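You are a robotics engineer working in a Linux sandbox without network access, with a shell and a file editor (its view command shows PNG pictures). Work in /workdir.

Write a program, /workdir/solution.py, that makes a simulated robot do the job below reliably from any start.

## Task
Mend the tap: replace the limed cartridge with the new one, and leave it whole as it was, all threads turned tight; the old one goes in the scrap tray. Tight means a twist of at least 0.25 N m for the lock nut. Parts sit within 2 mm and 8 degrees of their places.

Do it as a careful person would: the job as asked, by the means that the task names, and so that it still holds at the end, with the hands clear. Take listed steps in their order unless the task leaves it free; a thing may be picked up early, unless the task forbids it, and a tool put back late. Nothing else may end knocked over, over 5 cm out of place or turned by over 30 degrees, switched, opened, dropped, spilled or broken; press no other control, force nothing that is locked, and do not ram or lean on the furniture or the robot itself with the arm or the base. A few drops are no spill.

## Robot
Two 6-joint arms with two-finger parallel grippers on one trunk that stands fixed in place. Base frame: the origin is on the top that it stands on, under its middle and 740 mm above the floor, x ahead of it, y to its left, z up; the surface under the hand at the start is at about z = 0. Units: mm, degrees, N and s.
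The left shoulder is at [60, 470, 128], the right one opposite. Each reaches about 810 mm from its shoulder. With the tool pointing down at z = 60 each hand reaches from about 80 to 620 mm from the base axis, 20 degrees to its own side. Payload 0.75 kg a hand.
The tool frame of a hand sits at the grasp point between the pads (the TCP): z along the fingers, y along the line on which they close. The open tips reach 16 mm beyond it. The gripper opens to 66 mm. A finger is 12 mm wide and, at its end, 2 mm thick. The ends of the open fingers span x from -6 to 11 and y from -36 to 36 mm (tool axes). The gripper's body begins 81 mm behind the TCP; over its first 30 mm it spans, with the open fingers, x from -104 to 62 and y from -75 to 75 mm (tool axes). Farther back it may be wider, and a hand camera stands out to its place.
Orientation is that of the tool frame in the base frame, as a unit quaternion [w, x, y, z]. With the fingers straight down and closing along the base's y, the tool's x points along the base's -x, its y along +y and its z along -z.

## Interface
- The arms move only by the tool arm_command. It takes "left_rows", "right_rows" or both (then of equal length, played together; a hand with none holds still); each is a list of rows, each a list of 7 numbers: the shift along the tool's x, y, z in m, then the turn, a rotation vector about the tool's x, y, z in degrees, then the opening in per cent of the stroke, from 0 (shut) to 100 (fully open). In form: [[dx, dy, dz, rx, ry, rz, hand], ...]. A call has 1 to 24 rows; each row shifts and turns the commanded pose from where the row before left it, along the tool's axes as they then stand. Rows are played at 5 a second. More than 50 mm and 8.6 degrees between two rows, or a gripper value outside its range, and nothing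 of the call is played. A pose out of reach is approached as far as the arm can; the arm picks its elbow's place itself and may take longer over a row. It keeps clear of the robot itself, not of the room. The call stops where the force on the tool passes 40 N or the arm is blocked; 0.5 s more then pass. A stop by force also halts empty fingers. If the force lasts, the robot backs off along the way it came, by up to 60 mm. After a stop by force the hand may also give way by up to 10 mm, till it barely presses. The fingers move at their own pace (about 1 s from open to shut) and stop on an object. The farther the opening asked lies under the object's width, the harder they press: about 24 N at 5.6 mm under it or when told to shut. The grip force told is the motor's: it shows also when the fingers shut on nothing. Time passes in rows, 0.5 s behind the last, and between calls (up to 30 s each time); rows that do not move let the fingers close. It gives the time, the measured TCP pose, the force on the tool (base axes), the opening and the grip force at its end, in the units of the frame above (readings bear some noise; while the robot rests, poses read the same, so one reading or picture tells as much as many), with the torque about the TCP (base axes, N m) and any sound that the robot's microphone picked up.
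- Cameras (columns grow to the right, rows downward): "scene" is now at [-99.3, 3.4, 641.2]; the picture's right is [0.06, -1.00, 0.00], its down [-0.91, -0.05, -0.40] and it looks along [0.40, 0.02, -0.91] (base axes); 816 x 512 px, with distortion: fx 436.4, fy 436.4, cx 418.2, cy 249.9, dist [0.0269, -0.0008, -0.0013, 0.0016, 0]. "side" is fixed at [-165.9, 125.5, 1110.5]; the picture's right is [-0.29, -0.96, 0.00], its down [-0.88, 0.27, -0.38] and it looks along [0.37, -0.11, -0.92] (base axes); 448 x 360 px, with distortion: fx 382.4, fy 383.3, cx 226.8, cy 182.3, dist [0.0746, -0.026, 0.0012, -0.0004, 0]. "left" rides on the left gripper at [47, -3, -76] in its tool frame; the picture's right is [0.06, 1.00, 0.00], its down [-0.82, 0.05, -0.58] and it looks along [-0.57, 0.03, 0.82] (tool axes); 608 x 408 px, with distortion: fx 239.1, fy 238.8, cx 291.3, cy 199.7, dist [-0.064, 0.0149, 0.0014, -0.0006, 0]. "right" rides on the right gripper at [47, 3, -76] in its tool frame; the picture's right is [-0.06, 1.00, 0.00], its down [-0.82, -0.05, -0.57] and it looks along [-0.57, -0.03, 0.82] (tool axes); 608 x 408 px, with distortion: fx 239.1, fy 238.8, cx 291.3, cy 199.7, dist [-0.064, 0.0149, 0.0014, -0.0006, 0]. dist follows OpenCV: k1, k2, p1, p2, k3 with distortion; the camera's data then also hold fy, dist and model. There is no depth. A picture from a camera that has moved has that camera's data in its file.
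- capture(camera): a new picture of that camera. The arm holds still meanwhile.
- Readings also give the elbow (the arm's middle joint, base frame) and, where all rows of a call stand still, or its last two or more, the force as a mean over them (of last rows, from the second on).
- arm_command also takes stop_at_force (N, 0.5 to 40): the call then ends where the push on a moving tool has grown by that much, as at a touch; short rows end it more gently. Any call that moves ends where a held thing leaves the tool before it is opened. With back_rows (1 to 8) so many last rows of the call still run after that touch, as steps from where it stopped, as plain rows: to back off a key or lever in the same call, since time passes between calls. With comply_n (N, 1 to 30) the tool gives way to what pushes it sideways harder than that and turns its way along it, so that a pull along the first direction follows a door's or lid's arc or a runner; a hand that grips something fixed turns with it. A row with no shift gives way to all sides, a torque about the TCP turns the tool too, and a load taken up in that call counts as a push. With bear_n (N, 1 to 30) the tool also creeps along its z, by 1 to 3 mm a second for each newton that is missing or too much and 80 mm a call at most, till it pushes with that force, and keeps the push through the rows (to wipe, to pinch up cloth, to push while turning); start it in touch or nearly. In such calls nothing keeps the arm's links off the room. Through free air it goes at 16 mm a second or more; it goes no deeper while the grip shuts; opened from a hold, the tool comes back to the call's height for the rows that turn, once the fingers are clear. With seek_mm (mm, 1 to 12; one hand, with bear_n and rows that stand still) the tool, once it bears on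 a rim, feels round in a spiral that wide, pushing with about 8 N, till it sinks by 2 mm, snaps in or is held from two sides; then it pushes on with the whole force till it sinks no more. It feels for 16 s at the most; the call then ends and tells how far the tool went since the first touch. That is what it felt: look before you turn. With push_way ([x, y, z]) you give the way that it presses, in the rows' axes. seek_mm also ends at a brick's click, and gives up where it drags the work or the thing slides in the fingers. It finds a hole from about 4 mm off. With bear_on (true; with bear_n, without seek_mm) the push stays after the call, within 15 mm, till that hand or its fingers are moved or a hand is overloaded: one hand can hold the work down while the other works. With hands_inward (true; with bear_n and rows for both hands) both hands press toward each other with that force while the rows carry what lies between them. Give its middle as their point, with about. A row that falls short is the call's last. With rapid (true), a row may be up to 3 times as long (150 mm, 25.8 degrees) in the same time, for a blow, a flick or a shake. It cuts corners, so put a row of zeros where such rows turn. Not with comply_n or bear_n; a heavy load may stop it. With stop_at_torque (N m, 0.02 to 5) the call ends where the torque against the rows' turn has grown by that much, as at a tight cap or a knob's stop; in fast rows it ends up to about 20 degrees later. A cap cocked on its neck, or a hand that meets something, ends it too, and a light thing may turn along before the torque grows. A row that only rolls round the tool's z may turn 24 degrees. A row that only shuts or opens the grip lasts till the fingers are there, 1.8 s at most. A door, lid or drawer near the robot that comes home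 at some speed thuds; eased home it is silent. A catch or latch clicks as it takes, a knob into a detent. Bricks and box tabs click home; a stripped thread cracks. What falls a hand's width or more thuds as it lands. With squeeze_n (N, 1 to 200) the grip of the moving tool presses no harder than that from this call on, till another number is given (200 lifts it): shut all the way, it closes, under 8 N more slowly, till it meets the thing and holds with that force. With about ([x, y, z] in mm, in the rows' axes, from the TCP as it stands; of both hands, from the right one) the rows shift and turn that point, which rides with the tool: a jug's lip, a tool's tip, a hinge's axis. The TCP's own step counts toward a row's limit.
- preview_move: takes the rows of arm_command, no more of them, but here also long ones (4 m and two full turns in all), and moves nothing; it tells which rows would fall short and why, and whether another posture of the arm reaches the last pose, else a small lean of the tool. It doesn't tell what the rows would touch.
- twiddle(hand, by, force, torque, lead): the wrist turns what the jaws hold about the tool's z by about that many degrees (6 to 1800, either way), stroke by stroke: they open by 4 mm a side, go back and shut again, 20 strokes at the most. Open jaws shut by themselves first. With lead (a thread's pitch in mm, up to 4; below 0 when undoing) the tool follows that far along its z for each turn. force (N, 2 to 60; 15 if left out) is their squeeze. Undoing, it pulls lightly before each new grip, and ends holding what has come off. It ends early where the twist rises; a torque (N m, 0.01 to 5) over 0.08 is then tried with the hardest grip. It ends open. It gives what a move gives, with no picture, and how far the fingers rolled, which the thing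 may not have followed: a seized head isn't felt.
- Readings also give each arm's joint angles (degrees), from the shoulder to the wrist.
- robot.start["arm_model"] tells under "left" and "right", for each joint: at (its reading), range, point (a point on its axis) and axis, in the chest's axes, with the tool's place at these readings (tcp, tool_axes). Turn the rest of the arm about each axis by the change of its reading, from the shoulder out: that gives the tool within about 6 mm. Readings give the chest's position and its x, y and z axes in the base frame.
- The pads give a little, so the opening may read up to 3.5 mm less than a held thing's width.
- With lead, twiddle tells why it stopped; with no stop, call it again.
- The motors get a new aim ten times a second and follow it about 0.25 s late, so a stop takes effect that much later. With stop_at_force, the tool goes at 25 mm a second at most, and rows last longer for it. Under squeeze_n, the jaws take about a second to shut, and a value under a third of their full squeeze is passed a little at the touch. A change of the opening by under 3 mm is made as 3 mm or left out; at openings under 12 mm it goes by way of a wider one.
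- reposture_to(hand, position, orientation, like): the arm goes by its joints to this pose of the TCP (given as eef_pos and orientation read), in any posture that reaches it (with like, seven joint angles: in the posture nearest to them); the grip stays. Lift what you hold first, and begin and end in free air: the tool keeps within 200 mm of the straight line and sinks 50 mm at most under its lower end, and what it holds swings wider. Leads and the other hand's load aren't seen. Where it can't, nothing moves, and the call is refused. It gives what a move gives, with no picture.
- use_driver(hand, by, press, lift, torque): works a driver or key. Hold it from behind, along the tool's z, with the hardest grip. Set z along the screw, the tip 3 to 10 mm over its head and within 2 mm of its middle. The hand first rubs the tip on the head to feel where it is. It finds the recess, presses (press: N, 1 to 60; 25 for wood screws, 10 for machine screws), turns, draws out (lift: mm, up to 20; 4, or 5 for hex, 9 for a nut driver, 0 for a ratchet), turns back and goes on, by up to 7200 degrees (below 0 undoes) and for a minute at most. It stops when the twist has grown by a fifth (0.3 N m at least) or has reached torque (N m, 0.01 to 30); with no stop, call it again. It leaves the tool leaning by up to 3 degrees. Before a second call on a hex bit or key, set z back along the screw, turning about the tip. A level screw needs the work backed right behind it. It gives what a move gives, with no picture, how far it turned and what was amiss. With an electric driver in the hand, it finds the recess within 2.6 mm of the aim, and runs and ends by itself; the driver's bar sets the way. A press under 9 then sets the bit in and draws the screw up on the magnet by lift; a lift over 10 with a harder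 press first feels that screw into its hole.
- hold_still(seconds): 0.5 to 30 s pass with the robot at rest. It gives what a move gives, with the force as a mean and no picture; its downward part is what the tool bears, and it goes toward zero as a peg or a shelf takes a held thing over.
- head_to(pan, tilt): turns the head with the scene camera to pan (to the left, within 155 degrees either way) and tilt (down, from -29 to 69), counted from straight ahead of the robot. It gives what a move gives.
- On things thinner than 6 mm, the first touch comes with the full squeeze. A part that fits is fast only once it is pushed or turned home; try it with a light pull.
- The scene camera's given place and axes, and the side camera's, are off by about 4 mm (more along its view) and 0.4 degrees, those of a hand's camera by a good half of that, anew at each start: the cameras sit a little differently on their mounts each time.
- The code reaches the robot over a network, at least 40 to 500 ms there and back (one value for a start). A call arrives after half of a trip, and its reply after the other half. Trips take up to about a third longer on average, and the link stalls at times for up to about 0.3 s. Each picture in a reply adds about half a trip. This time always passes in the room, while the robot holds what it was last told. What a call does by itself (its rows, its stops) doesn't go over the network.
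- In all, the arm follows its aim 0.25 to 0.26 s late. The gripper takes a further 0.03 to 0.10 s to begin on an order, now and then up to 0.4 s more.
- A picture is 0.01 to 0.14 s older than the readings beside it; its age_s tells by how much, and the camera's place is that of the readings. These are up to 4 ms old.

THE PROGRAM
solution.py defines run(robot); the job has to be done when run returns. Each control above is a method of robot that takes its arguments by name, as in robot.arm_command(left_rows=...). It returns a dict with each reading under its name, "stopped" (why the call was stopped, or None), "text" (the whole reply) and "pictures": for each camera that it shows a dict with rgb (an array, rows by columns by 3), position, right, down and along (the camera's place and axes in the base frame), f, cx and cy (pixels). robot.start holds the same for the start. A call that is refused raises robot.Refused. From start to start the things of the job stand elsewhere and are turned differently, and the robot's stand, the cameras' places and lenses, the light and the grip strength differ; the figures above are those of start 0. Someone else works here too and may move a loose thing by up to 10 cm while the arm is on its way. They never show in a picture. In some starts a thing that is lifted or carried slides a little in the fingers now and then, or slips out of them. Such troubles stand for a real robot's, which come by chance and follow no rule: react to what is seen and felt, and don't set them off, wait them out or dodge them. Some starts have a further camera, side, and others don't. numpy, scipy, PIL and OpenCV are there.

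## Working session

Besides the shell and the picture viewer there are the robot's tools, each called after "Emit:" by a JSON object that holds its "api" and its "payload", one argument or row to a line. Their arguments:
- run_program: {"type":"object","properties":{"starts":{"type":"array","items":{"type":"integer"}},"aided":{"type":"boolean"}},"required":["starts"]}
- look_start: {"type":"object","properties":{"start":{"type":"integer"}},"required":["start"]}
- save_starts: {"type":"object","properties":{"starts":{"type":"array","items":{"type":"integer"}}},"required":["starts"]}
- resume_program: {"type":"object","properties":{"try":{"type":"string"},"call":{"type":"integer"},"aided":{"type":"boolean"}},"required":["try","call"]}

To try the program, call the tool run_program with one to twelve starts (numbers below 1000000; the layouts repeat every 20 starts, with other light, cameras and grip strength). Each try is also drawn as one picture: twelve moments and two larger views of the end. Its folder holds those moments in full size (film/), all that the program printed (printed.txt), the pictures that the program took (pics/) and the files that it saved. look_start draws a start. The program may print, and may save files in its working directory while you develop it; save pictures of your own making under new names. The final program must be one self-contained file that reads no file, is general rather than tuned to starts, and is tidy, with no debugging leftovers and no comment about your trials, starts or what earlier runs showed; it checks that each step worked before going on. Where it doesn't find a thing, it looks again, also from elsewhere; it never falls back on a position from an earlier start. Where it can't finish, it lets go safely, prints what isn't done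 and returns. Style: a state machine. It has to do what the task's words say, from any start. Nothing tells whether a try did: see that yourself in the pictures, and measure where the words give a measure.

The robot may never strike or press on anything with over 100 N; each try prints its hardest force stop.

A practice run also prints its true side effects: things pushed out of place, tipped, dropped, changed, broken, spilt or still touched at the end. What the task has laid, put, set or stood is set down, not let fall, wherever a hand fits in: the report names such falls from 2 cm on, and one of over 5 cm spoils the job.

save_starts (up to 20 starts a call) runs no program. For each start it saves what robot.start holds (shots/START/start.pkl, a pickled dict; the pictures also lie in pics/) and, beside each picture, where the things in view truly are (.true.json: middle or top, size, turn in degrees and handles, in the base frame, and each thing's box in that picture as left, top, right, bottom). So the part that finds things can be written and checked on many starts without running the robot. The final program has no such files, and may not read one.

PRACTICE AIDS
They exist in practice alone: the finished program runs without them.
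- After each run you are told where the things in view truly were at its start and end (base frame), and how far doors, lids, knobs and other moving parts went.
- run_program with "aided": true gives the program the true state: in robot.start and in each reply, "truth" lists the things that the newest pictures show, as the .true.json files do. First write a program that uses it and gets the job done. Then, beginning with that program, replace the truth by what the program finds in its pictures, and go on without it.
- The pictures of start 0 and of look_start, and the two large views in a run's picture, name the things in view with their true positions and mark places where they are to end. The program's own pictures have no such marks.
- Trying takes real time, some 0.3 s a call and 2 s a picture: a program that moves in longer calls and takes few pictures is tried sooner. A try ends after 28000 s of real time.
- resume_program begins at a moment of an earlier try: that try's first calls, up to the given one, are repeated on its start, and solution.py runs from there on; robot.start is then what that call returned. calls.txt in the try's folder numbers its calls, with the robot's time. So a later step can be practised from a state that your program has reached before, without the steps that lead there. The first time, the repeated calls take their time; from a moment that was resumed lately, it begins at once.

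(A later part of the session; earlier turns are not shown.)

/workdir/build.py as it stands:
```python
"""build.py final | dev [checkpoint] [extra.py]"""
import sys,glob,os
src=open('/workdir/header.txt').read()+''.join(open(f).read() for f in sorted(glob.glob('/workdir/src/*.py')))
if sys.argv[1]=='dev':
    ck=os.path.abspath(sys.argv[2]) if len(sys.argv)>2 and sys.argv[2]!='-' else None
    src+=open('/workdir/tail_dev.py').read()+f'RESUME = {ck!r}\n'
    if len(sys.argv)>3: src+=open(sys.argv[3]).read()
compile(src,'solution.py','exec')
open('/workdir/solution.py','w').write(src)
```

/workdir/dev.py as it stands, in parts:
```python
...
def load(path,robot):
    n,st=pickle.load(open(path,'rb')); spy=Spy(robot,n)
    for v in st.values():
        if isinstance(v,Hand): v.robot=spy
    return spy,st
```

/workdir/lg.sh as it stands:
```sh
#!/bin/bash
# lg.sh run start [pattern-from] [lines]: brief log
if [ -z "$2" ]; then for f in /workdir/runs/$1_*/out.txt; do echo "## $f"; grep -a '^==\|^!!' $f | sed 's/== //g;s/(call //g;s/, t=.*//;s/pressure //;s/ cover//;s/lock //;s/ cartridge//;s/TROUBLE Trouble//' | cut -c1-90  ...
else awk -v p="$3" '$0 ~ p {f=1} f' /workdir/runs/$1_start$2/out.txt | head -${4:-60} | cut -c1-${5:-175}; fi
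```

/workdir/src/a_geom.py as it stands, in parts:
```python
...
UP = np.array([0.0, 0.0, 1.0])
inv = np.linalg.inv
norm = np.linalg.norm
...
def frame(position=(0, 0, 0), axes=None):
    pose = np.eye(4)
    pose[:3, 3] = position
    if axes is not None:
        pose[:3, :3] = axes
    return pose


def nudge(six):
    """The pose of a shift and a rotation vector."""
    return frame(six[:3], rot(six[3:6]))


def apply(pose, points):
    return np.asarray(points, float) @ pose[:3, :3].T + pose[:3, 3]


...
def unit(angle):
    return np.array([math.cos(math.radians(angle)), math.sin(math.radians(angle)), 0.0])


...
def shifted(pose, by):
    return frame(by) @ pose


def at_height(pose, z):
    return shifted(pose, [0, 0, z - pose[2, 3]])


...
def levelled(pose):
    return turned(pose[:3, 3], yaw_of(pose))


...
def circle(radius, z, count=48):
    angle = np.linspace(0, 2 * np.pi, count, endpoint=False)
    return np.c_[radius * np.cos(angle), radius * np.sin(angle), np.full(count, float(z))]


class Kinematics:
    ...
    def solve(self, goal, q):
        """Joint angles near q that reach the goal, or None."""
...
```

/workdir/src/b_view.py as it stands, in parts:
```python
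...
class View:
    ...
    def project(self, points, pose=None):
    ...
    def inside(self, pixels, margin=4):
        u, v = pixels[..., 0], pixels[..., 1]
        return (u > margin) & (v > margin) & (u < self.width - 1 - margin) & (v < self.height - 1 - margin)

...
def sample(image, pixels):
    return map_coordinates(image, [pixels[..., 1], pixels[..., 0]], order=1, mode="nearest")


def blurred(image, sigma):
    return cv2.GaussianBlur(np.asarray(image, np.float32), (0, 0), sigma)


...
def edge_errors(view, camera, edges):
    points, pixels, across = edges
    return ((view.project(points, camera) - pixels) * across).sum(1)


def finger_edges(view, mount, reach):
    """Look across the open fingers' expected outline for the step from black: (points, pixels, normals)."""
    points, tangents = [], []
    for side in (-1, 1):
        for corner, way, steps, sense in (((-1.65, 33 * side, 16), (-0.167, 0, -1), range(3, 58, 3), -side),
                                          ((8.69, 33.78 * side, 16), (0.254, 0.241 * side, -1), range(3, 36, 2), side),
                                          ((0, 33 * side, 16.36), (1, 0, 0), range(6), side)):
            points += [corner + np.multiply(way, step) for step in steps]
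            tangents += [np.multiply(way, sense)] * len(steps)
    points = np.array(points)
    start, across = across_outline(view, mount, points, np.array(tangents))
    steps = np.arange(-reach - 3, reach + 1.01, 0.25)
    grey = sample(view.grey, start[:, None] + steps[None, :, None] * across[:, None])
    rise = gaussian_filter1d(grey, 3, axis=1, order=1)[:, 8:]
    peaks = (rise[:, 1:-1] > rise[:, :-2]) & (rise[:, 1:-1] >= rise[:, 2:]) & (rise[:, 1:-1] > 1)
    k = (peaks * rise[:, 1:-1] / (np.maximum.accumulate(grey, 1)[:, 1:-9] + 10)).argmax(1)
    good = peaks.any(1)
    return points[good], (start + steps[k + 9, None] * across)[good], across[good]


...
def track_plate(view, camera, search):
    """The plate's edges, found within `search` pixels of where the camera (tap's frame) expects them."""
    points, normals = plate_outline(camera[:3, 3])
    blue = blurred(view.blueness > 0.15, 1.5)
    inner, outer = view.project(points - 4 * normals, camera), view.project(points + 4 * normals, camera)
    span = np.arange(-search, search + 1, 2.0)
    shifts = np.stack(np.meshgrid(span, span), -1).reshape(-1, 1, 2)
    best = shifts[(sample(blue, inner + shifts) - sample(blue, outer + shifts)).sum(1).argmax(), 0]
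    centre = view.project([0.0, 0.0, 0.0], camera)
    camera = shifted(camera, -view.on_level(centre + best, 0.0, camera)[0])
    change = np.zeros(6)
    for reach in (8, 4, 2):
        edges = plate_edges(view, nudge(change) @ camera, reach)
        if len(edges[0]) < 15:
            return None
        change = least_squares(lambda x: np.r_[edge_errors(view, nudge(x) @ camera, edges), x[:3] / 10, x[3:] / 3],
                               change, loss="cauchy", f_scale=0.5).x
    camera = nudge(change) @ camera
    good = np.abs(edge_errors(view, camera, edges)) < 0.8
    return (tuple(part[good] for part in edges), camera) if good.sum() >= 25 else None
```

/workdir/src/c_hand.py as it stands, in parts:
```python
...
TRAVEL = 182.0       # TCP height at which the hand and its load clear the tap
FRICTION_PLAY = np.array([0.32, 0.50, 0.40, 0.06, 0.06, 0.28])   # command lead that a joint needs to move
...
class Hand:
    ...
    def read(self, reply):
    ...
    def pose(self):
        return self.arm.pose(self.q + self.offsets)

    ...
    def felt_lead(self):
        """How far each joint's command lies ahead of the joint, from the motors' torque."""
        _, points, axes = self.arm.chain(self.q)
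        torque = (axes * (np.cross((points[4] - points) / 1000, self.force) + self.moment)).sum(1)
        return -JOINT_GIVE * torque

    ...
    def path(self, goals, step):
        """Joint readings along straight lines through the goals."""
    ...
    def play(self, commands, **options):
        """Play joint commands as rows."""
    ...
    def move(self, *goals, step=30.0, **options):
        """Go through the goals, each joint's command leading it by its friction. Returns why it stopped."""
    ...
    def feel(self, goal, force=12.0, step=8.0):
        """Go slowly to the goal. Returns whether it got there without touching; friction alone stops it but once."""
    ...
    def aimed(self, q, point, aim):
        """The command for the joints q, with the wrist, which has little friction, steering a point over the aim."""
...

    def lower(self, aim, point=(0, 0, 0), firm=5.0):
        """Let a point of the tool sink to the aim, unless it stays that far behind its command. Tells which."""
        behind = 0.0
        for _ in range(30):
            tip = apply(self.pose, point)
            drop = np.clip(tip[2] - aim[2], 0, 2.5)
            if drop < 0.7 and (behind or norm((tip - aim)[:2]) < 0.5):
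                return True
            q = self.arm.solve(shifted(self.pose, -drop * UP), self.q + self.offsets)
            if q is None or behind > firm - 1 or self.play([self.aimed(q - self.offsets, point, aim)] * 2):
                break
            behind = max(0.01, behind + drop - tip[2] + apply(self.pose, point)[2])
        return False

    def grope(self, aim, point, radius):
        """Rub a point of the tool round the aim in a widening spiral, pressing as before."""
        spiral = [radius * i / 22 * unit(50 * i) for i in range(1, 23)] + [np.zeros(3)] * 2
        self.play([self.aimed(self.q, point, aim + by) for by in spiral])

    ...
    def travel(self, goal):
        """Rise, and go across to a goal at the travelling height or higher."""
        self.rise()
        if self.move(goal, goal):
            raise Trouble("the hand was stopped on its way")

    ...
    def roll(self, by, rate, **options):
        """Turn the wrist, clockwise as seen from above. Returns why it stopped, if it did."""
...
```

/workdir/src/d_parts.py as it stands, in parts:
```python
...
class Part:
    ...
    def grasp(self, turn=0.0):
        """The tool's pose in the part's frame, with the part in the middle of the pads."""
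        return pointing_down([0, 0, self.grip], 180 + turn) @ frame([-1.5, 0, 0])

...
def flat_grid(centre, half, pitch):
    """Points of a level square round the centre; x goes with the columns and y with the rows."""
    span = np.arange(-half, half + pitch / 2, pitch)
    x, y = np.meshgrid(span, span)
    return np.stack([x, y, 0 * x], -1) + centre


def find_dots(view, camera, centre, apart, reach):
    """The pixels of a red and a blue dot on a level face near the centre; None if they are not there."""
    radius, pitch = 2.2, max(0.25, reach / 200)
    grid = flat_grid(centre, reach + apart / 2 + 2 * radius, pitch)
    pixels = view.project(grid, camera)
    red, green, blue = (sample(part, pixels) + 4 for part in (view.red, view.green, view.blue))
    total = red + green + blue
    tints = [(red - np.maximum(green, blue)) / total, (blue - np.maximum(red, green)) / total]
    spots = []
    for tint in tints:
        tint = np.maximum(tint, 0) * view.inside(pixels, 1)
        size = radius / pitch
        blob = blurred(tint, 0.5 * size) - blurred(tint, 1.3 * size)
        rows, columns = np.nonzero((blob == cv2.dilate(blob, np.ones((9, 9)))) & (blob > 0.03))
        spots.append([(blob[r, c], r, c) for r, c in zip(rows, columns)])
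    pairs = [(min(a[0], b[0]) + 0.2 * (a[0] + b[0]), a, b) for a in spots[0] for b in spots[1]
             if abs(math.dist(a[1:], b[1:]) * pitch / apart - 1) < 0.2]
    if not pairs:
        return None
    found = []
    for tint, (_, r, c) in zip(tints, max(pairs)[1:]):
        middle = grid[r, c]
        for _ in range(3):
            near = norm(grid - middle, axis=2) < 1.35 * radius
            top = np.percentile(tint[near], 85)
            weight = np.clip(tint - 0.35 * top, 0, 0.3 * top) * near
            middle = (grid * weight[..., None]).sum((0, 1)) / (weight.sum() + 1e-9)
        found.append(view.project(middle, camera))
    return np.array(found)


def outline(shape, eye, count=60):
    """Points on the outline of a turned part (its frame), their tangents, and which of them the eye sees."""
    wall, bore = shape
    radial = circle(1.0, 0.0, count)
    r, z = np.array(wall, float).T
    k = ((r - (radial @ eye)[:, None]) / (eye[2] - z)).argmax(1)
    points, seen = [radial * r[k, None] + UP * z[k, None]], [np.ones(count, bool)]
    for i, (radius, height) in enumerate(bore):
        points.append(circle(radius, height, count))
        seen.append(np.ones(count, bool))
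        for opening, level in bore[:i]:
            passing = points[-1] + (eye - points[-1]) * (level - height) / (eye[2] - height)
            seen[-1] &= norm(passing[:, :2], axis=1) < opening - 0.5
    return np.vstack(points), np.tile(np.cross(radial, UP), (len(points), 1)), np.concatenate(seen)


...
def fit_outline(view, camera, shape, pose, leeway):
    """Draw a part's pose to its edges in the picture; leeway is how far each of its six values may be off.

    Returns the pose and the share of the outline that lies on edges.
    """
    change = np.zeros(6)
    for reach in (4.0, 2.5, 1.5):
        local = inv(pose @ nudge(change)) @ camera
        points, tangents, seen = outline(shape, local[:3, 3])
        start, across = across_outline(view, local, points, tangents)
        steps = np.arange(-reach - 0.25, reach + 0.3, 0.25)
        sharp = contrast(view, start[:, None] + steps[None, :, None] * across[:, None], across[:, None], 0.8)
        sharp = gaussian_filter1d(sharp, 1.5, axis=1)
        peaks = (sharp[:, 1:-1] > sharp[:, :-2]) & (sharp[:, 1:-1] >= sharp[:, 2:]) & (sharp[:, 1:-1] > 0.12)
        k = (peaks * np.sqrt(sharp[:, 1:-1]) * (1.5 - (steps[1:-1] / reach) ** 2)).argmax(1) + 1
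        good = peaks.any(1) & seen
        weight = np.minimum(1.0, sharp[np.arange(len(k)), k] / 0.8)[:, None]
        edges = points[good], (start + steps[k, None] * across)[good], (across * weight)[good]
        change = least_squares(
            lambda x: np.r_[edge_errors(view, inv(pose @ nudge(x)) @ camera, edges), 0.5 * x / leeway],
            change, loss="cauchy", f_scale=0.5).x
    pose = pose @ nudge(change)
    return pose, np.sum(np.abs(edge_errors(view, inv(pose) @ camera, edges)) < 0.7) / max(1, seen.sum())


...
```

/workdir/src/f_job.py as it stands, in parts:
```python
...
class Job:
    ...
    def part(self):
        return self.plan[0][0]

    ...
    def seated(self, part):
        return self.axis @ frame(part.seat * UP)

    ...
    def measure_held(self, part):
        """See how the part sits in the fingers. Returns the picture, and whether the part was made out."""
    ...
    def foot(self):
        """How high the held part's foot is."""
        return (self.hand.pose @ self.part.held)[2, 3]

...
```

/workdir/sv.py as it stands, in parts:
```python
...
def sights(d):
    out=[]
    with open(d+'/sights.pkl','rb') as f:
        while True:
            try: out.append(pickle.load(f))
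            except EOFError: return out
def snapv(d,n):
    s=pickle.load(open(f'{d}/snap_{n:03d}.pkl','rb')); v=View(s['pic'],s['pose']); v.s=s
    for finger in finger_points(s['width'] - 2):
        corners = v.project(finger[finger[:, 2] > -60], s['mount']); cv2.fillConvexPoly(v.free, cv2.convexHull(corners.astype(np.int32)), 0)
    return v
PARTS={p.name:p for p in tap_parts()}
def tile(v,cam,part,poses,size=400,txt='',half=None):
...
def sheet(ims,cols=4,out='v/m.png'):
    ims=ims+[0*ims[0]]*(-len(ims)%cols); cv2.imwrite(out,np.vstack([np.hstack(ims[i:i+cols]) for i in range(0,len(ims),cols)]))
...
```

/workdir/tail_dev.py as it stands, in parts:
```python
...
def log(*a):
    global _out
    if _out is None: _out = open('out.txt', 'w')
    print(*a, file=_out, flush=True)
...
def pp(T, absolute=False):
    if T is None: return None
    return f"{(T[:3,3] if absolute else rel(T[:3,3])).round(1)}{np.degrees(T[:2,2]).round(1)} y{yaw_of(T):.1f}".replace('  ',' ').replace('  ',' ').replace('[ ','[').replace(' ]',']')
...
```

```bash
cd /workdir && grep -a '^###' runs/039_start9/out.txt | cut -c5-260 | sed 's/  */ /g'
```

```text
J 5 0.15:0.00 0.30:-0.08 0.45:0.01 0.60:0.09 0.45:0.09 0.30:0.12 0.15:-0.00 0.00:-0.02 -0.15:-0.02 -0.30:-0.26 -0.45:-0.50 -0.60:-0.51 -0.60:-0.50 0.60:0.30 0.60:0.30 0.00:-0.11 others [0.15 0.14 0.42 0.04 0.22]
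J 4 0.15:0.00 0.30:0.03 0.45:0.31 0.60:0.31 0.45:0.31 0.30:0.32 0.15:0.32 0.00:0.09 -0.15:0.09 -0.30:0.09 -0.45:-0.15 -0.60:-0.41 -0.60:-0.38 0.60:0.36 0.60:0.47 0.00:0.22 others [0.09 0.07 0.12 0.29 0.1 ]
J 1 0.20:0.02 0.40:0.28 0.60:0.43 0.80:0.64 0.60:0.65 0.40:0.63 0.20:0.63 0.00:0.34 -0.20:0.10 -0.40:-0.09 -0.60:-0.39 -0.80:-0.43 -0.80:-0.44 0.80:0.63 0.80:0.63 0.00:0.31 others [0.04 0.11 0.27 0.31 0.28]
J 2 0.25:0.00 0.50:0.03 0.75:0.01 1.00:0.41 0.75:0.41 0.50:0.39 0.25:0.38 0.00:0.43 -0.25:0.33 -0.50:0.28 -0.75:-0.19 -1.00:-0.47 -1.00:-0.48 1.00:0.68 1.00:0.68 0.00:0.61 others [0.09 0.12 0.11 0.85 0.11]
J 3 0.25:0.01 0.50:0.01 0.75:0.16 1.00:0.68 0.75:0.70 0.50:0.70 0.25:0.48 0.00:0.11 -0.25:0.06 -0.50:0.02 -0.75:-0.30 -1.00:-0.62 -1.00:-0.69 1.00:0.50 1.00:0.52 0.00:0.27 others [0.06 0.23 0.2 0.78 0.14]
down [2.1 0.9 90.][0.2 -0.1] y-0.0 [ 0.7 -2.6 2.9] [-0.18 0.34 -0.03 0.08 0.55 -0.04] [-0.16 0.37 0.78 -0.08 -0.03 -0.08]
down [2.1 0.9 90.][0.2 -0.1] y-0.1 [-1.5 2.2 2.4] [-0.17 0.41 0.09 0.13 -0.19 0.03] [-0.09 0.98 0.29 0.01 0.06 0.2 ]
down [2.2 0.9 90.][0.2 -0.1] y-0.1 [-2.2 1.4 4.4] [-0.16 0.48 0.21 0.16 -0.18 0.03] [-0.33 1.39 0.67 -0.03 -0.03 0.16]
down [2.5 0.4 89.9][0.1 0.] y-0.1 [ 0.7 -0.4 8.6] [-0.17 0.55 0.3 0.18 0.01 0.03] [ 0.12 1.96 1.66 -0.15 -0.21 -0.07]
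down [2.5 0.4 89.9][0.1 0.] y-0.1 [ 0.2 -1.8 8.9] [-0.16 0.64 0.4 0.16 -0.01 0.03] [-0.14 1.89 1.79 -0.09 -0.25 -0.22]
down [2.6 0.4 89.7][0. 0.2] y-0.0 [ 0.4 -1.5 10.2] [-0.13 0.83 0.32 0.16 0.28 0.05] [-0.1 2.2 2. -0.09 -0.3 0.02]
down [2.7 0.3 89.6][-0. 0.3] y-0.0 [-0.7 0. 10.4] [-0.11 0.94 0.37 0.2 0.12 0.05] [-0.13 2.55 1.95 -0.14 -0.19 -0.11]
down [2.8 0.6 89.3][0.1 0.5] y0.1 [-1.7 2.8 9.8] [0.01 1.06 0.35 0.05 0.16 0.14] [ 0.03 2.91 1.71 -0.1 0.07 -0.25]
down [2.8 0.7 89.3][0.1 0.4] y0.1 [-1.4 3.5 9.9] [ 0.02 1.12 0.5 0.27 -0.09 0.14] [ 0.14 3.02 1.72 -0.08 0.11 -0.05]
down [2.9 0.5 89.1][0.1 0.4] y0.1 [-0.2 -0.6 13.4] [0.02 1.16 0.61 0.29 0.01 0.14] [-0.12 3.24 2.64 -0.21 -0.11 0. ]
down [2.9 0.6 89.1][0.1 0.4] y0.1 [ 0.5 0.4 13.6] [0.03 1.25 0.7 0.29 0.01 0.15] [ 0.17 3.37 2.65 -0.2 -0.09 -0.08]
down [3.2 0.5 88.6][-0.1 0.8] y0.2 [ 0.5 0.7 13.2] [0.09 1.47 0.52 0.26 0.47 0.13] [ 0.2 3.4 2.66 -0.1 0.13 -0.01]
up [3.1 0.4 88.7][0. 0.7] y0.2 [-2.5 4.8 12.6] [ 0.1 1.32 0.42 0.31 -0.03 0.14] [ 0.05 3.86 2.07 -0.07 0.03 0.03]
up [3.1 0.4 88.6][0. 0.7] y0.2 [-0.8 4. 9.9] [0.11 1.21 0.25 0.3 0.06 0.15] [ 0.33 3.04 1.71 -0.07 0.13 -0.01]
up [3. 0.4 88.6][0.1 0.7] y0.3 [-0.2 2.4 11.2] [0.14 1.08 0.1 0.25 0.01 0.13] [ 0.29 2.97 1.93 -0.06 -0.22 -0.19]
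up [3. 0.4 88.6][0.2 0.7] y0.3 [-2.2 4.3 7. ] [ 0.15 0.94 -0.05 0.28 0.01 0.14] [ 0.06 2.43 1.04 -0.06 0.11 -0.01]
up [3. 0.4 88.6][0.2 0.7] y0.4 [-1.5 5.2 6.9] [ 0.15 0.83 -0.22 0.29 0.05 0.03] [ 0.31 2.41 0.94 -0.11 0.02 0.11]
up [3. 0.4 88.6][0.2 0.7] y0.4 [-2.4 5.6 2.9] [ 0.15 0.72 -0.39 0.3 0.05 0.03] [0.16 1.52 0.08 0.08 0.02 0.16]
up [3. 0.4 88.6][0.4 0.5] y0.5 [-3.1 6.1 2.6] [ 0.22 0.39 -0.28 0.18 -0.34 0.03] [ 0.11 1.45 -0.15 0.07 -0.18 -0.07]
up [3. 0.4 88.6][0.4 0.5] y0.5 [-0.7 1.6 1.7] [ 0.22 0.29 -0.45 0.3 0.05 0.03] [ 0.04 0.55 0.09 0.1 -0.2 0.09]
up [3. 0.3 88.6][0.4 0.5] y0.5 [-1.4 3.5 -1. ] [ 0.24 0.18 -0.62 0.25 0.05 0.05] [ 0.12 0.22 -0.52 0.03 -0.02 0.12]
up [2.9 -0.5 89.5][0.5 0.6] y0.6 [-2.2 4.6 -1.8] [ 0.23 0.06 -0.61 0.17 -0.04 0.02] [ 0.1 0.2 -0.79 -0.06 -0.02 0.04]
up [3.1 -0.7 89.7][0.4 0.6] y0.6 [-0.8 3.6 -3.1] [ 0.19 -0.04 -0.74 0.24 0.24 -0.03] [ 0.27 -0.35 -0.95 0. -0.07 0.08]
up [3.8 -2.1 91.8][0.3 0.8] y0.6 [-1.6 3.7 -2.7] [ 0.17 -0.12 -0.52 0.15 0.11 -0.03] [ 0.12 -0.14 -0.86 0. 0.02 -0. ]
```

```bash
cd /workdir && cat > x3.py <<'E'
def EXTRA(job):
    h=job.hand; part=job.nut; rng=np.random.default_rng(3)
    job.look_round=lambda: None
    h.travel(at_height(job.seated(part)@part.grasp(),TRAVEL)); job.measure_held(part)
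    def st(tag,g=None): 
        p=h.pose@part.held
        log('###',tag,pp(p) if g is None else (p[:3,3]-g).round(1),h.force.round(0)[2])
    for k in range(21):
        kind=k%3
        if kind==0: off=(k//3%3)*0.6*unit(rng.uniform(0,360))
        def aim(z): return job.axis@frame([off[0],off[1],z])@inv(part.held)
        def at(z): return apply(job.axis,[off[0],off[1],z])
        h.move(aim(112),step=8); h.move(aim(101),step=5)
        point=part.held[:3,3]
        r=h.lower(at(92),point); st(f'--- {k} kind {kind} off {off[:2].round(1)} hover',at(92))
        for j in range(4):
            R=(3.0,2.0,3.0)[kind]+0.7*j; cmds=[]
            for i in range(1,24):
                q=h.q.copy()
                if kind==1: q[5]+=7*(6-abs((i+6)%24-12)) if False else 6.5*min(i,23-i)*(-1)**0*(-np.sign(h.arm.axes[5,2]))*-1
                if kind==2: q[5]+=3.5*np.sin(i*np.pi/2+.78)*1.41*(i<22)
                cmds.append(h.aimed(q,point,at(0)+R*min(i/16,(23-i)/7)*unit(52*i)))
            h.play(cmds,bear_n=2 if j else 1.5); 
            lead=h.lead.copy(); h.lead=np.clip(h.felt_lead(),-FRICTION_PLAY,FRICTION_PLAY); h.lead[3:5]=h.felt_lead()[3:5]
            st('g')
            if job.foot()<87.5:
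                r=h.lower(at(83.5),point); st(f'low {r}')
                if r: break
        h.feel(at_height(levelled(h.pose)@frame(axes=np.diag([-1.,1,-1])),142),step=5)
        job.measure_held(part)
E
python3 build.py dev runs/034_start9/ck_211.pkl x3.py
```

```text
(no output)
```

Emit:
{"api": "resume_program", "payload": {
  "try": "034_start9",
  "call": 211,
  "aided": true
}}

```text
start 9: the program crashed; ended at 597 s after 60 calls; force stops 1, the hardest at 45 N; side effects: mx nut is still touched; picture: runs/040_start9/film.png
truly, at the start (base frame, mm): cartridge middle [340.0, 116.0, 40.0], turned 75.0 degrees; dome cover middle [238.0, 170.0, 95.0], turned -90.0 degrees; tap lever middle [204.0, 170.0, 132.0], turned -90.0 degrees; scrap tray top [231.0, -19.0, 4.0], turned -109.0 degrees; toilet roll middle [418.0, -450.0, 49.0], turned -11.0 degrees; leaflet middle [529.0, 116.0, 133.0], turned -87.0 degrees
truly, at the end (base frame, mm): cartridge middle [238.0, 170.0, 93.0], turned -86.0 degrees; pressure ring middle [238.0, 170.0, 100.0], turned -109.0 degrees; dome cover middle [358.0, 420.0, 19.0], turned -90.0 degrees; tap lever middle [292.0, 314.0, 17.0], turned -90.0 degrees; lock nut middle [238.0, 170.0, 97.0], turned -70.0 degrees; limed cartridge middle [233.0, -17.0, 44.0], turned -89.0 degrees; scrap tray top [231.0, -19.0, 4.0], turned -109.0 degrees; scrap tray middle [231.0, -19.0, 15.0], turned -109.0 degrees; toilet roll middle [418.0, -450.0, 49.0], turned -11.0 degrees; leaflet middle [529.0, 116.0, 133.0], turned -87.0 degrees; airer arm middle [498.0, -170.0, 6.0], turned 6.0 degrees
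Traceback (most recent call last):
  File "solution.py", line 1587, in run
    EXTRA(JOB)
    ~~~~~^^^^^
  File "solution.py", line 1619, in EXTRA
    r=h.lower(at(83.5),point); st(f'low {r}')
  File "solution.py", line 535, in lower
    if q is None or behind > firm - 1 or self.play([self.aimed(q - self.offsets, point, aim)] * 2):
                                         ~~~~~~~~~^^^^^^^^^^^^^^^^^^^^^^^^^^^^^^^^^^^^^^^^^^^^^^^^
  File "solution.py", line 479, in play
    stopped = self.send(rows[first:first + 24], **options)
  File "solution.py", line 1520, in send
    return _send(h, rows, **o)
  File "solution.py", line 463, in send
    raise Trouble(f"the {self.load.name} slipped out of the fingers")
<run_path>.Trouble: the lock nut slipped out of the fingers
```

```bash
cd /workdir && grep -a '^###' runs/040_start9/out.txt | cut -c5-100 | sed 's/  */ /g;s/\]\[[^]]*\] y[-0-9.]*/]/' | tr '\n' '|' | sed 's/|---/\n---/g'
```

```text
--- 0 kind 0 off [0. 0.] hover [0.4 0.3 2.5] 0.0|g [0. 0.3 85.7] 1.0|low True [0.2 -0.2 83.5] 5.0
--- 1 kind 1 off [0. 0.] hover [ 0.1 -0.3 -0.7] 1.0|g [0.4 -0. 82.9] 0.0|low True [0.4 -0. 82.9] 0.0
--- 2 kind 2 off [0. 0.] hover [-4.3 0.7 -5.8] 18.0|g [-5.3 1.2 85.7] 0.0|low False [-5.2 1.3 85.6] 12.0|g [-5.4 1.4 84.9] 1.0|low False [-5.1 1.5 84.9] 14.0|g [-4.5 1.7 84.] -0.0|low True [-4.5 1.6 83.9] 7.0
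--- 3 kind 0 off [0. 0.6] hover [-6.1 0.7 -4.3] 18.0|g [-6. 1.5 87.7] 2.0|g [-5.8 1.6 87.5] -1.0|low False [-5.8 1.7 87.5] 11.0|g [-5.6 1.7 87.4] 2.0|low False [-5.2 1.6 86.9] 12.0|g [-4.9 1.7 86.9] 2.0|low False [-3.8 1.6 86.5] 11.0
--- 4 kind 1 off [0. 0.6] hover [-19.9 2.6 -19.8] 34.0|g [-14.2 -22. 72.8] -4.0|
```

```bash
cd /workdir && python3 - <<'E'
s=open('src/c_hand.py').read()
a=s.index('    def lower(self'); b=s.index('    def grope(self')
s=s[:a]+'''    def lower(self, aim, point=(0, 0, 0)):
        """Let a point of the tool sink to the aim in small steps. Returns whether it got there without resting."""
        behind, free = 0.0, min(self.force[2], 8.0)
        for step in range(30):
            tip = apply(self.pose, point)
            drop = np.clip(tip[2] - aim[2], 0, 2.5)
            if drop < 0.7 and (step > 1 or norm((tip - aim)[:2]) < 0.6):
                return True
            q = self.arm.solve(shifted(self.pose, -drop * UP), self.q + self.offsets)
            if q is None or self.play([self.aimed(q - self.offsets, point, aim)] * 2):
                break
            sunk = tip[2] - apply(self.pose, point)[2]
            behind = max(0.0, behind + drop - sunk)
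            if behind > 9 or (behind > 2.5 and sunk < 0.6 and self.force[2] > free + 5):
                break
        return False

'''+s[b:]
open('src/c_hand.py','w').write(s)
s=open('x3.py').read()
s=s.replace("q[5]+=7*(6-abs((i+6)%24-12)) if False else 6.5*min(i,23-i)*(-1)**0*(-np.sign(h.arm.axes[5,2]))*-1","q[5]+=2.0*i*np.sign(h.arm.axes[5,2])")
s=s.replace("        h.feel(at_height","        if kind==2: h.roll(-15,5)\n        h.feel(at_height")
s=s.replace("        job.measure_held(part)\n","        h.move(aim(120)); job.measure_held(part)\n")
open('x3.py','w').write(s)
E
python3 - <<'E'
import pickle
s=pickle.load(open('/workdir/shots/9/start.pkl','rb')); print(s['arm_model']['left']['axis'], s['arm_model']['left']['range'])
E
python3 build.py dev runs/034_start9/ck_211.pkl x3.py
```

```text
[[0.0, 0.0, -1.0], [0.3836, 0.9235, 0.0], [0.0, 0.0, 0.0], [0.3836, 0.9235, 0.0], [-0.8969, 0.3725, -0.2382], [0.3833, 0.9236, 0.0014], [0.0162, -0.0082, 0.9998]] [[-175.0, 175.0], [-104.0, 70.0], [0.0, 0.0], [2.0, 178.0], [-175.0, 175.0], [-105.0, 126.0], [-175.0, 175.0]]
```

Emit:
{"api": "resume_program", "payload": {
  "try": "034_start9",
  "call": 211,
  "aided": true
}}

```text
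start 9: the program ran to its end; ended at 965 s after 270 calls; force stops 0; side effects: mx nut is still touched; picture: runs/041_start9/film.png
truly, at the start (base frame, mm): cartridge middle [340.0, 116.0, 40.0], turned 75.0 degrees; dome cover middle [238.0, 170.0, 95.0], turned -90.0 degrees; tap lever middle [204.0, 170.0, 132.0], turned -90.0 degrees; scrap tray top [231.0, -19.0, 4.0], turned -109.0 degrees; toilet roll middle [418.0, -450.0, 49.0], turned -11.0 degrees; leaflet middle [529.0, 116.0, 133.0], turned -87.0 degrees
truly, at the end (base frame, mm): cartridge middle [238.0, 170.0, 93.0], turned -91.0 degrees; pressure ring middle [238.0, 170.0, 100.0], turned -84.0 degrees; dome cover middle [358.0, 420.0, 19.0], turned -90.0 degrees; tap lever middle [292.0, 314.0, 17.0], turned -90.0 degrees; lock nut middle [244.0, 169.0, 140.0], turned -59.0 degrees; limed cartridge middle [233.0, -17.0, 44.0], turned -89.0 degrees; scrap tray top [231.0, -19.0, 4.0], turned -109.0 degrees; scrap tray middle [231.0, -19.0, 15.0], turned -109.0 degrees; toilet roll middle [418.0, -450.0, 49.0], turned -11.0 degrees; leaflet middle [529.0, 116.0, 133.0], turned -87.0 degrees
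```

```bash
cd /workdir && grep -a '^###' runs/041_start9/out.txt | cut -c5-100 | sed 's/  */ /g;s/\]\[[^]]*\] y[-0-9.]*/]/' | tr '\n' '|' | sed 's/|---/\n---/g'
```

```text
--- 0 kind 0 off [0. 0.] hover [ 0.2 0. -0.5] 1.0|g [-0.8 -1.7 90.3] 1.0|g [0.4 -0.1 83.5] -2.0|low True [0.4 -0.1 83.5] -2.0
--- 1 kind 1 off [0. 0.] hover [-1.3 0.4 0.6] 1.0|g [0.4 -0.2 83.5] 2.0|low True [0.4 -0.2 83.5] 2.0
--- 2 kind 2 off [0. 0.] hover [-1.1 0. -1. ] 1.0|g [0.1 -0. 83.1] -2.0|low True [0.1 -0. 83.1] -2.0
--- 3 kind 0 off [0. 0.6] hover [ 1. 0.9 -0.1] 2.0|g [0.6 0.4 87.7] 2.0|g [-0.2 0. 83.] -1.0|low True [-0.1 -0. 82.9] -2.0
--- 4 kind 1 off [0. 0.6] hover [ 0.2 0.8 -0.1] 1.0|g [0.7 0.4 83.2] 6.0|low True [0.7 0.3 83.2] 6.0
--- 5 kind 2 off [0. 0.6] hover [-0.1 0.3 -0.6] 1.0|g [1.6 0.1 83.] 1.0|low True [1.5 0. 83.1] -4.0
--- 6 kind 0 off [ 0.4 -1.1] hover [ 0.6 -0.6 -0.5] 2.0|g [0. -0.5 85.9] 4.0|low False [0.2 -0.5 85.6] 12.0|g [-0.1 0.1 85.7] 5.0|low False [-0. -0.3 85.6] 12.0|g [0. 0.2 85.5] 4.0|low False [0.1 0.1 85.5] 12.0|g [0. 0.4 85.6] 3.0|low False [-0. 0.1 85.5] 11.0
--- 7 kind 1 off [ 0.4 -1.1] hover [ 1.4 0.4 -0.1] 1.0|g [-1.2 -1.2 82.2] 2.0|low True [-1.3 -1.3 82.1] 5.0
--- 8 kind 2 off [ 0.4 -1.1] hover [-0.8 -0.4 7.2] 7.0|g [-2.1 0.4 85.3] 2.0|low False [-0.7 -0.9 85.] 9.0|g [-2.2 -0.4 84.8] 2.0|low False [-2.1 -0.3 84.6] 9.0|g [-0.8 -0.5 84.6] 3.0|low False [-0.5 -0.7 84.5] 9.0|g [-1.2 -0.4 84.1] 4.0|low True [-1.1 -0.4 83.9] 8.0
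--- 9 kind 0 off [-0. -0.] hover [-0.3 0.3 -1.1] 1.0|g [-2.1 -0.3 83.] 5.0|low True [-2. -0.3 83.1] 2.0
--- 10 kind 1 off [-0. -0.] hover [-0.9 1. -0.9] -1.0|g [-1.2 -1.7 83.1] 4.0|low True [-0.7 -1.2 83.1] 5.0
--- 11 kind 2 off [-0. -0.] hover [0.1 0.2 0.6] 1.0|g [-2. 0.3 83.2] -0.0|low True [-1.5 0.4 83.2] -1.0
--- 12 kind 0 off [0.5 0.3] hover [-0.9 -0.8 0.4] 1.0|g [-2.1 -0.5 83.] 2.0|low True [-1.5 -0.3 83.] 2.0
--- 13 kind 1 off [0.5 0.3] hover [-1.2 0.8 -1.4] 1.0|g [-1. -1. 83.3] 3.0|low True [-0.9 -0.8 83.2] 2.0
--- 14 kind 2 off [0.5 0.3] hover [ 0.1 -0.8 5.8] 6.0|g [-2.1 1.7 90.5] 1.0|g [-1.4 0.1 81.7] 1.0|low True [-1.2 0.1 81.7] 3.0
--- 15 kind 0 off [-1.1 0.5] hover [ 0.3 -0.1 1.3] 9.0|g [-3.3 1.9 80.8] 4.0|low True [-2.6 0.9 80.2] 2.0
--- 16 kind 1 off [-1.1 0.5] hover [-0.4 0.1 -0.2] 1.0|g [-1.9 -0.7 83.4] 3.0|low True [-1.7 -0.8 83.2] 5.0
--- 17 kind 2 off [-1.1 0.5] hover [-1.1 1. 0.7] 1.0|g [-2.4 -0.1 82.3] -0.0|low True [-2. 0.2 82.4] 0.0
--- 18 kind 0 off [-0. 0.] hover [ 1.3 -0.7 7.6] 14.0|g [-2.3 2.2 88.6] 1.0|g [-1.5 0.1 82.3] 3.0|low True [-1.5 -0. 82.3] 2.0
--- 19 kind 1 off [-0. 0.] hover [-1.2 -1.2 0.4] 0.0|g [-2. -2.2 83.7] 2.0|low True [-1.5 -1.4 83.8] 2.0
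--- 20 kind 2 off [-0. 0.] hover [ 0.2 -1. 8.2] 11.0|g [-1.8 2.1 88.3] 2.0|g [-1.8 -0.2 83.5] 4.0|low True [-1.8 -0.2 83.4] 7.0|
```

```bash
cd /workdir && grep -a 'sight_round\|LOOK' runs/041_start9/out.txt | sed 's/sight_round lock nut: //;s/  */ /g' | paste - - | cut -c1-130 | sed -n '6,12p;19,22p'; n=$(grep -a 'LOOK' runs/041_start9/out.txt | sed 's/.*\[\([0-9]*\)\] LOOK.*/\1/' | sed -n '6p;8p;11p;20p' | tr '\n' ' '); python3 sv.py 041 9 $n
```

```text
 [271] LOOK lock nut=[ 2.7 3.1 135. ]/-45.0	 [5.9 -0. 23.5][-0.8 0.4] y180.0 (0.7, 0.82, True)
 [284] LOOK lock nut=[ 4.7 4.1 134. ]/-61.0	 [9.2 0.3 26.7][-9.9 0.2] y180.0 (0.57, 0.48, True)
 [306] LOOK lock nut=[ 4.7 3.1 136. ]/-61.0	 [7.9 0.3 24.7][-0.9 0.2] y180.0 (0.57, 0.65, True)
 [317] LOOK lock nut=[ 3.7 1.1 135. ]/-64.0	 [6.1 0.3 28.5][-3.9 0.3] y180.0 (0.52, 0.48, True)
 [340] LOOK lock nut=[ 8.7 1.1 135. ]/-64.0	 [4.4 0.4 29.5][-0. 0.1] y180.0 (0.53, 0.5, True)
 [351] LOOK lock nut=[ 7.7 3.1 141. ]/-63.0	 None (0.52, 0.39, True)
 [363] LOOK lock nut=[ 8.7 4.1 136. ]/-63.0	 None (0.5, 0.45, True)
 [448] LOOK lock nut=[ 7.7 3.1 141. ]/-61.0	 None (0.47, 0.44, True)
 [459] LOOK lock nut=[ 8.7 1.1 141. ]/-61.0	 None (0.47, 0.38, True)
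 [469] LOOK lock nut=[ 7.7 2.1 139. ]/-60.0	 None (0.45, 0.36, True)
 [481] LOOK lock nut=[ 7.7 2.1 139. ]/-59.0	 None (0.46, 0.42, True)
```

View /workdir/v/m.png

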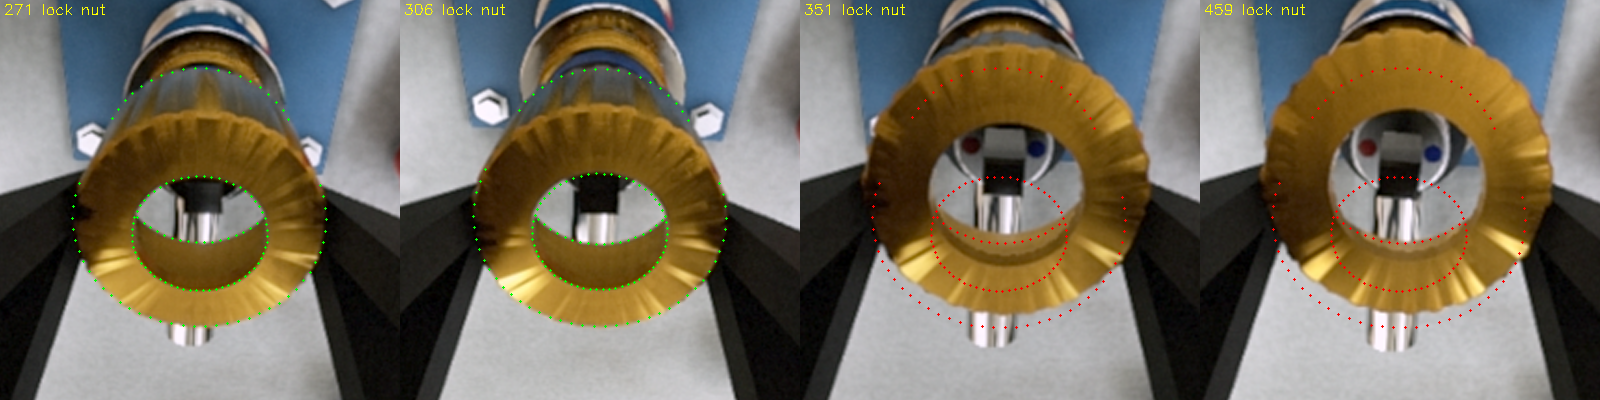

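```bash
cd /workdir && python3 sv.py 034 12 188 190 193 202 && cp v/m.png v/a.png && python3 sv.py 034 0 171 174 187 190 && python3 -c "
import cv2,numpy as np
a=cv2.imread('v/a.png');b=cv2.imread('v/m.png');w=min(a.shape[1],b.shape[1]);cv2.imwrite('v/m.png',np.vstack([a[:400,:w],b[:400,:w]]))"; ./lg.sh 034 12 '\[185\]' 24 130
```

```text
      find_tray [169. -108. 0.][0. 0.] y84.0
      find_blue_cartridge [ 75.51 209.01   0.  ] 0.16008757054805756
== survey lever (call 0, t=0)
 [1] l1 opening=66 [298.1 353.2 299.8][-0.8 0.3] y-0.1 F=[ 2 -1  1] Mz=0.06 w=65.9  
  [2] LOOK tap lever=[204. 120. 132.]/-90.0
 [3] r1 opening=66 [300.4 -469.8 324.1][-1. -0.2] y0.5 F=[1 0 0] Mz=0.01 w=65.9  
  [4] LOOK tap lever=[204. 120. 132.]/-90.0
 [5] l10  [235.3 118.1 195.9][0.2 0.9] y0.2 F=[-1  4 -3] Mz=-0.07 w=65.9  
  [6] LOOK tap lever=[204. 120. 132.]/-90.0
      calibrate [234.9 119.6 0.][0. 0.] y0.3 off=[ 0.33  0.19 -0.06 -1.18  1.05 -0.95] mount=[ 1.73 -1.26 -0.98  0.11 -0.1  -0.13]
 [7] l7  [199.4 157. 187.3][11. -10.1] y-44.1 F=[ 2 -4  1] Mz=0.1 w=65.9  
  [8] LOOK tap lever=[204. 120. 132.]/-90.0
      calibrate [235.4 120.7 0.][0. 0.] y0.3 off=[ 0.26 -0.58  0.95 -1.24  0.35 -0.97] mount=[ 1.74 -1.22 -0.99  0.13 -0.1  -0.13]
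 [9] l11  [234.8 120.3 187.3][-0. 0.3] y-90.0 F=[-3  4 -2] Mz=0.06 w=65.9  
  [10] LOOK tap lever=[204. 120. 132.]/-90.0
      calibrate [234.6 124. 0.][0. 0.] y0.3 off=[ 0.18 -0.83  1.22 -1.14  0.65 -1.05] mount=[ 1.67 -1.52 -0.94 -0.07 -0.06 -0.13] 
 [11] l12  [269.9 158.9 187.][-11. -10.7] y-134.9 F=[ 3 -3  1] Mz=0.11 w=65.9  
  [12] LOOK tap lever=[204. 120. 132.]/-90.0
      calibrate [233.4 120.5 0.][0. 0.] y0.4 off=[ 0.22 -0.2   0.49 -0.81  0.85 -0.95] mount=[ 1.68 -1.47 -0.95 -0.03 -0.07 -0.13]
 [13] l9  [212.7 119.7 211.3][5.1 -0.] y-179.7 F=[ 0  0 -3] Mz=0.09 w=65.9  
  [14] LOOK tap lever=[204. 120. 132.]/-90.0
      calibrate [233.8 120.4 0.][0. 0.] y0.3 off=[-0.01  0.02  0.16 -0.66  1.12 -1.26] mount=[ 1.85 -1.46 -0.97 -0.03 -0.17 -0.14]
 [15] l3  [235. 120.3 184.7][0.3 0.] y-179.5 F=[0 0 1] Mz=0.1 w=65.9  
  [16] LOOK tap lever=[204. 120. 132.]/-90.0awk: warning: escape sequence `\[' treated as plain `['
awk: warning: escape sequence `\]' treated as plain `]'
```

View /workdir/v/m.png

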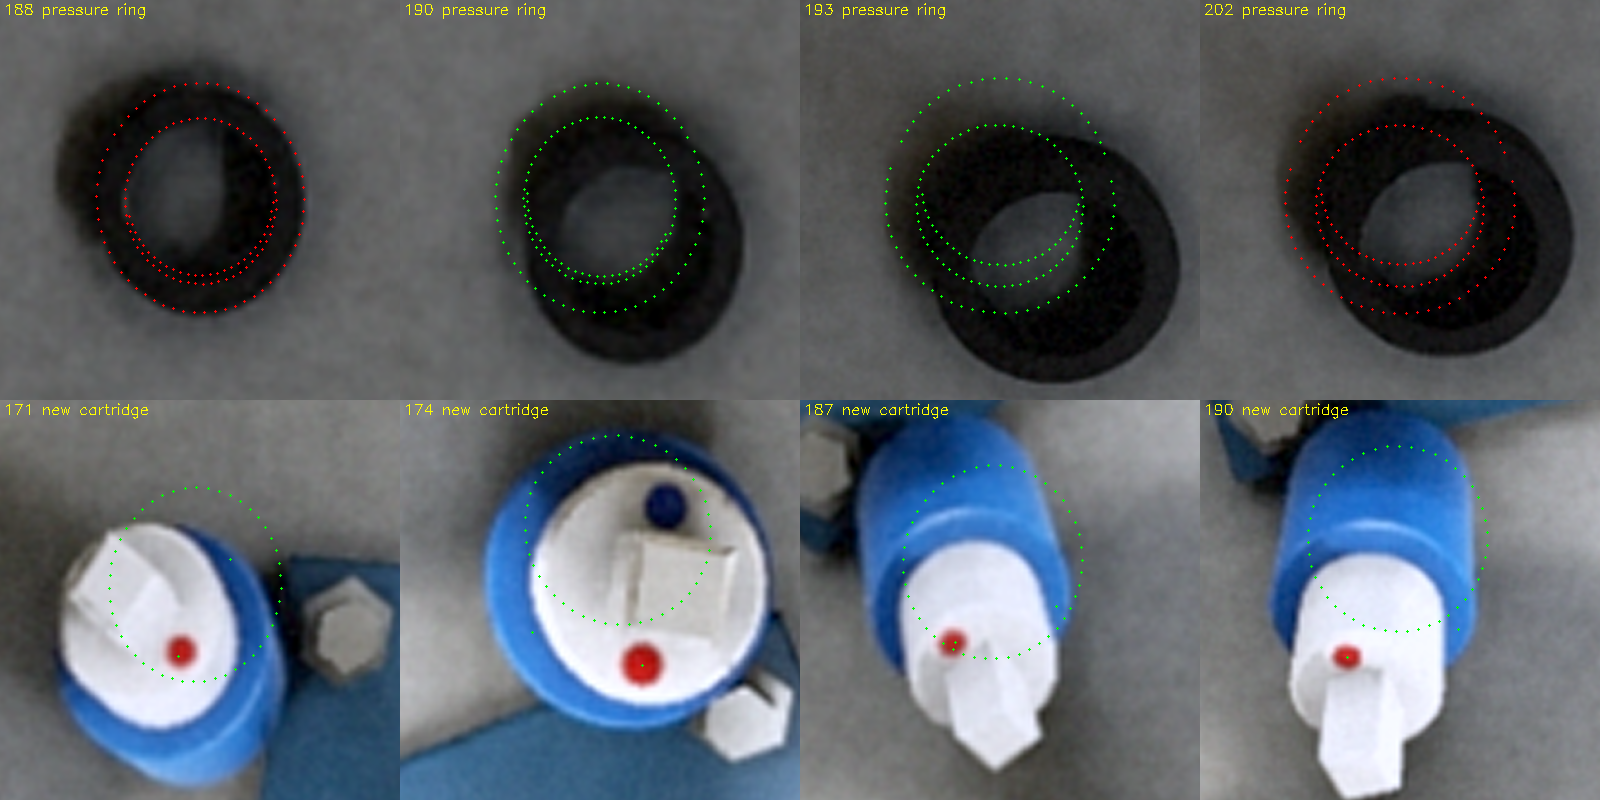

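```bash
cd /workdir && python3 - <<'E'
import re
s=open('src/b_view.py').read()
s=s.replace('''def finger_edges(view''','''def tempered(errors, scale):
    """Errors whose squares grow ever more slowly beyond the scale, so that stray edges count for little."""
    return np.sign(errors) * scale * np.sqrt(np.log1p((errors / scale) ** 2))


def finger_edges(view''')
s=s.replace('''        change = least_squares(lambda x: np.r_[edge_errors(view, nudge(x) @ camera, edges), x[:3] / 10, x[3:] / 3],
                               change, loss="cauchy", f_scale=0.5).x
''','''        change = least_squares(
            lambda x: np.r_[tempered(edge_errors(view, nudge(x) @ camera, edges), 0.5), x[:3] / 20, x[3:] / 6], change).x
''')
open('src/b_view.py','w').write(s)
s=open('src/d_parts.py').read()
s=s.replace('''            lambda x: np.r_[edge_errors(view, inv(pose @ nudge(x)) @ camera, edges), 0.5 * x / leeway],
            change, loss="cauchy", f_scale=0.5).x''','''            lambda x: np.r_[tempered(edge_errors(view, inv(pose @ nudge(x)) @ camera, edges), 0.5), x / leeway], change).x''')
a=s.index('def find_dots'); b=s.index('def outline(')
s=s[:a]+'''def find_dots(view, camera, centre, apart, reach):
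    """The pixels of a red and a blue dot on a level face near the centre; None if they are not there."""
    radius, pitch = 2.2, max(0.25, reach / 200)
    grid = flat_grid(centre, reach + apart / 2 + 2 * radius, pitch)
    pixels = view.project(grid, camera)
    red, green, blue = (sample(part, pixels) + 4 for part in (view.red, view.green, view.blue))
    total = red + green + blue
    tints = [(red - np.maximum(green, blue)) / total, (blue - np.maximum(red, green)) / total]
    size, spots = radius / pitch, []
    for tint in tints:
        tint = np.maximum(tint, 0) * view.inside(pixels, 1)
        soft = blurred(tint, 0.5 * size)
        blob = soft - blurred(tint, 1.3 * size)
        peaks = np.argwhere((blob == cv2.dilate(blob, np.ones((9, 9)))) & (blob > 0.025))
        around = sample(soft, peaks[:, None, ::-1] + circle(1.8 * size, 0, 16)[:, :2])
        alone = soft[tuple(peaks.T)] - np.sort(around, axis=1)[:, -4] > 0.35 * soft[tuple(peaks.T)]
        spots.append([(blob[r, c], r, c) for r, c in peaks[alone]])
    pairs = [(min(a[0], b[0]) + 0.2 * (a[0] + b[0]), a, b) for a in spots[0] for b in spots[1]
             if abs(math.dist(a[1:], b[1:]) * pitch / apart - 1) < 0.2]
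    if not pairs:
        return None
    found = []
    for tint, (_, r, c) in zip(tints, max(pairs)[1:]):
        middle = grid[r, c]
        for _ in range(3):
            near = norm(grid - middle, axis=2) < 1.35 * radius
            top = np.percentile(tint[near], 85)
            weight = np.clip(tint - 0.35 * top, 0, 0.3 * top) * near
            middle = (grid * weight[..., None]).sum((0, 1)) / (weight.sum() + 1e-9)
        found.append(view.project(middle, camera))
    return np.array(found)


'''+s[b:]
open('src/d_parts.py','w').write(s)
E
cat > t20.py <<'E'
"""re-run all saved sightings, report the changed ones"""
from sv import *
import sys
kind=sys.argv[1]; ims=[]; tot=0
for d in sorted(glob.glob('runs/0[3-9]*')):
    if not os.path.exists(d+'/sights.pkl') or d[5:8] in ('036','037','038','039','040','041'): continue
    if len(sys.argv)>2 and d[5:8] not in sys.argv[2:]: continue
    for name,n,cam,pn,a,k,r in sights(d):
        if name!=kind or not os.path.exists(f'{d}/snap_{n:03d}.pkl'): continue
        try: v=snapv(d,n)
        except KeyError: continue
        tot+=1
        r2=globals()[name](v,cam,PARTS[pn],*a,**k)
        if (r is None)!=(r2 is None) or (r is not None and norm((r-r2)[:3,3])>1.0):
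            print(len(ims),d[5:],n,pn,None if r is None else (r-a[0])[:3,3].round(1),None if r2 is None else (r2-a[0])[:3,3].round(1),a[1:3],getattr(sight_round,'info',''))
            ims.append(tile(v,cam,PARTS[pn],[r2,None] if r2 is not None else [a[0],a[0]],size=260,txt=f'{len(ims)} {n} {pn}'))
print(tot)
if ims: sheet(ims[:24],6)
E
python3 t20.py sight_dots
```

```text
0 034_start0 174 new cartridge [-18.2  -3.3 -13.5] [-0.1 -3.   6.4] (9.5, 6.5) 
1 034_start0 201 new cartridge [ 11.2   2.7 -10. ] None (9, 5) 
2 034_start0 238 new cartridge [24.5  8.7 22.8] None (17.0, 2.5) 
3 034_start0 241 new cartridge [-5.8 -9.1 22.4] None (9.5, 6.5) 
4 034_start0 244 new cartridge [ 4.7 -1.2  3.7] None (9.5, 6.5) 
5 034_start0 252 new cartridge [ 9.2 26.3 20.7] None (17.0, 2.5) 
6 034_start0 255 new cartridge [ 0.4 -8.1 15.9] None (9.5, 6.5) 
7 034_start0 258 new cartridge [ 2.3 -6.1  8.2] None (9.5, 6.5) 
8 034_start0 267 new cartridge [-0.1 20.6  7.7] None (17.0, 2.5) 
9 034_start0 270 new cartridge [ 1.1 -2.2  3. ] None (9.5, 6.5) 
10 034_start0 273 new cartridge [ -1.5 -14.1   2.3] None (9.5, 6.5) 
11 034_start0 278 new cartridge [-2.  20.4 -0.8] None (17.0, 2.5) 
12 034_start0 281 new cartridge [ 2.8 -4.4 10.1] None (9.5, 6.5) 
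13 034_start0 284 new cartridge [  0.6 -15.6   8.7] None (9.5, 6.5) 
14 034_start0 295 new cartridge [-7.4 22.1  8.4] None (17.0, 2.5) 
15 034_start0 298 new cartridge [ 4.7 -4.6 26.2] None (9.5, 6.5) 
16 034_start0 301 new cartridge [  3.8 -13.2   7.4] None (9.5, 6.5) 
17 034_start13 104 limed cartridge None [  4.6   0.7 -13.4] (4, 4) 
106
```

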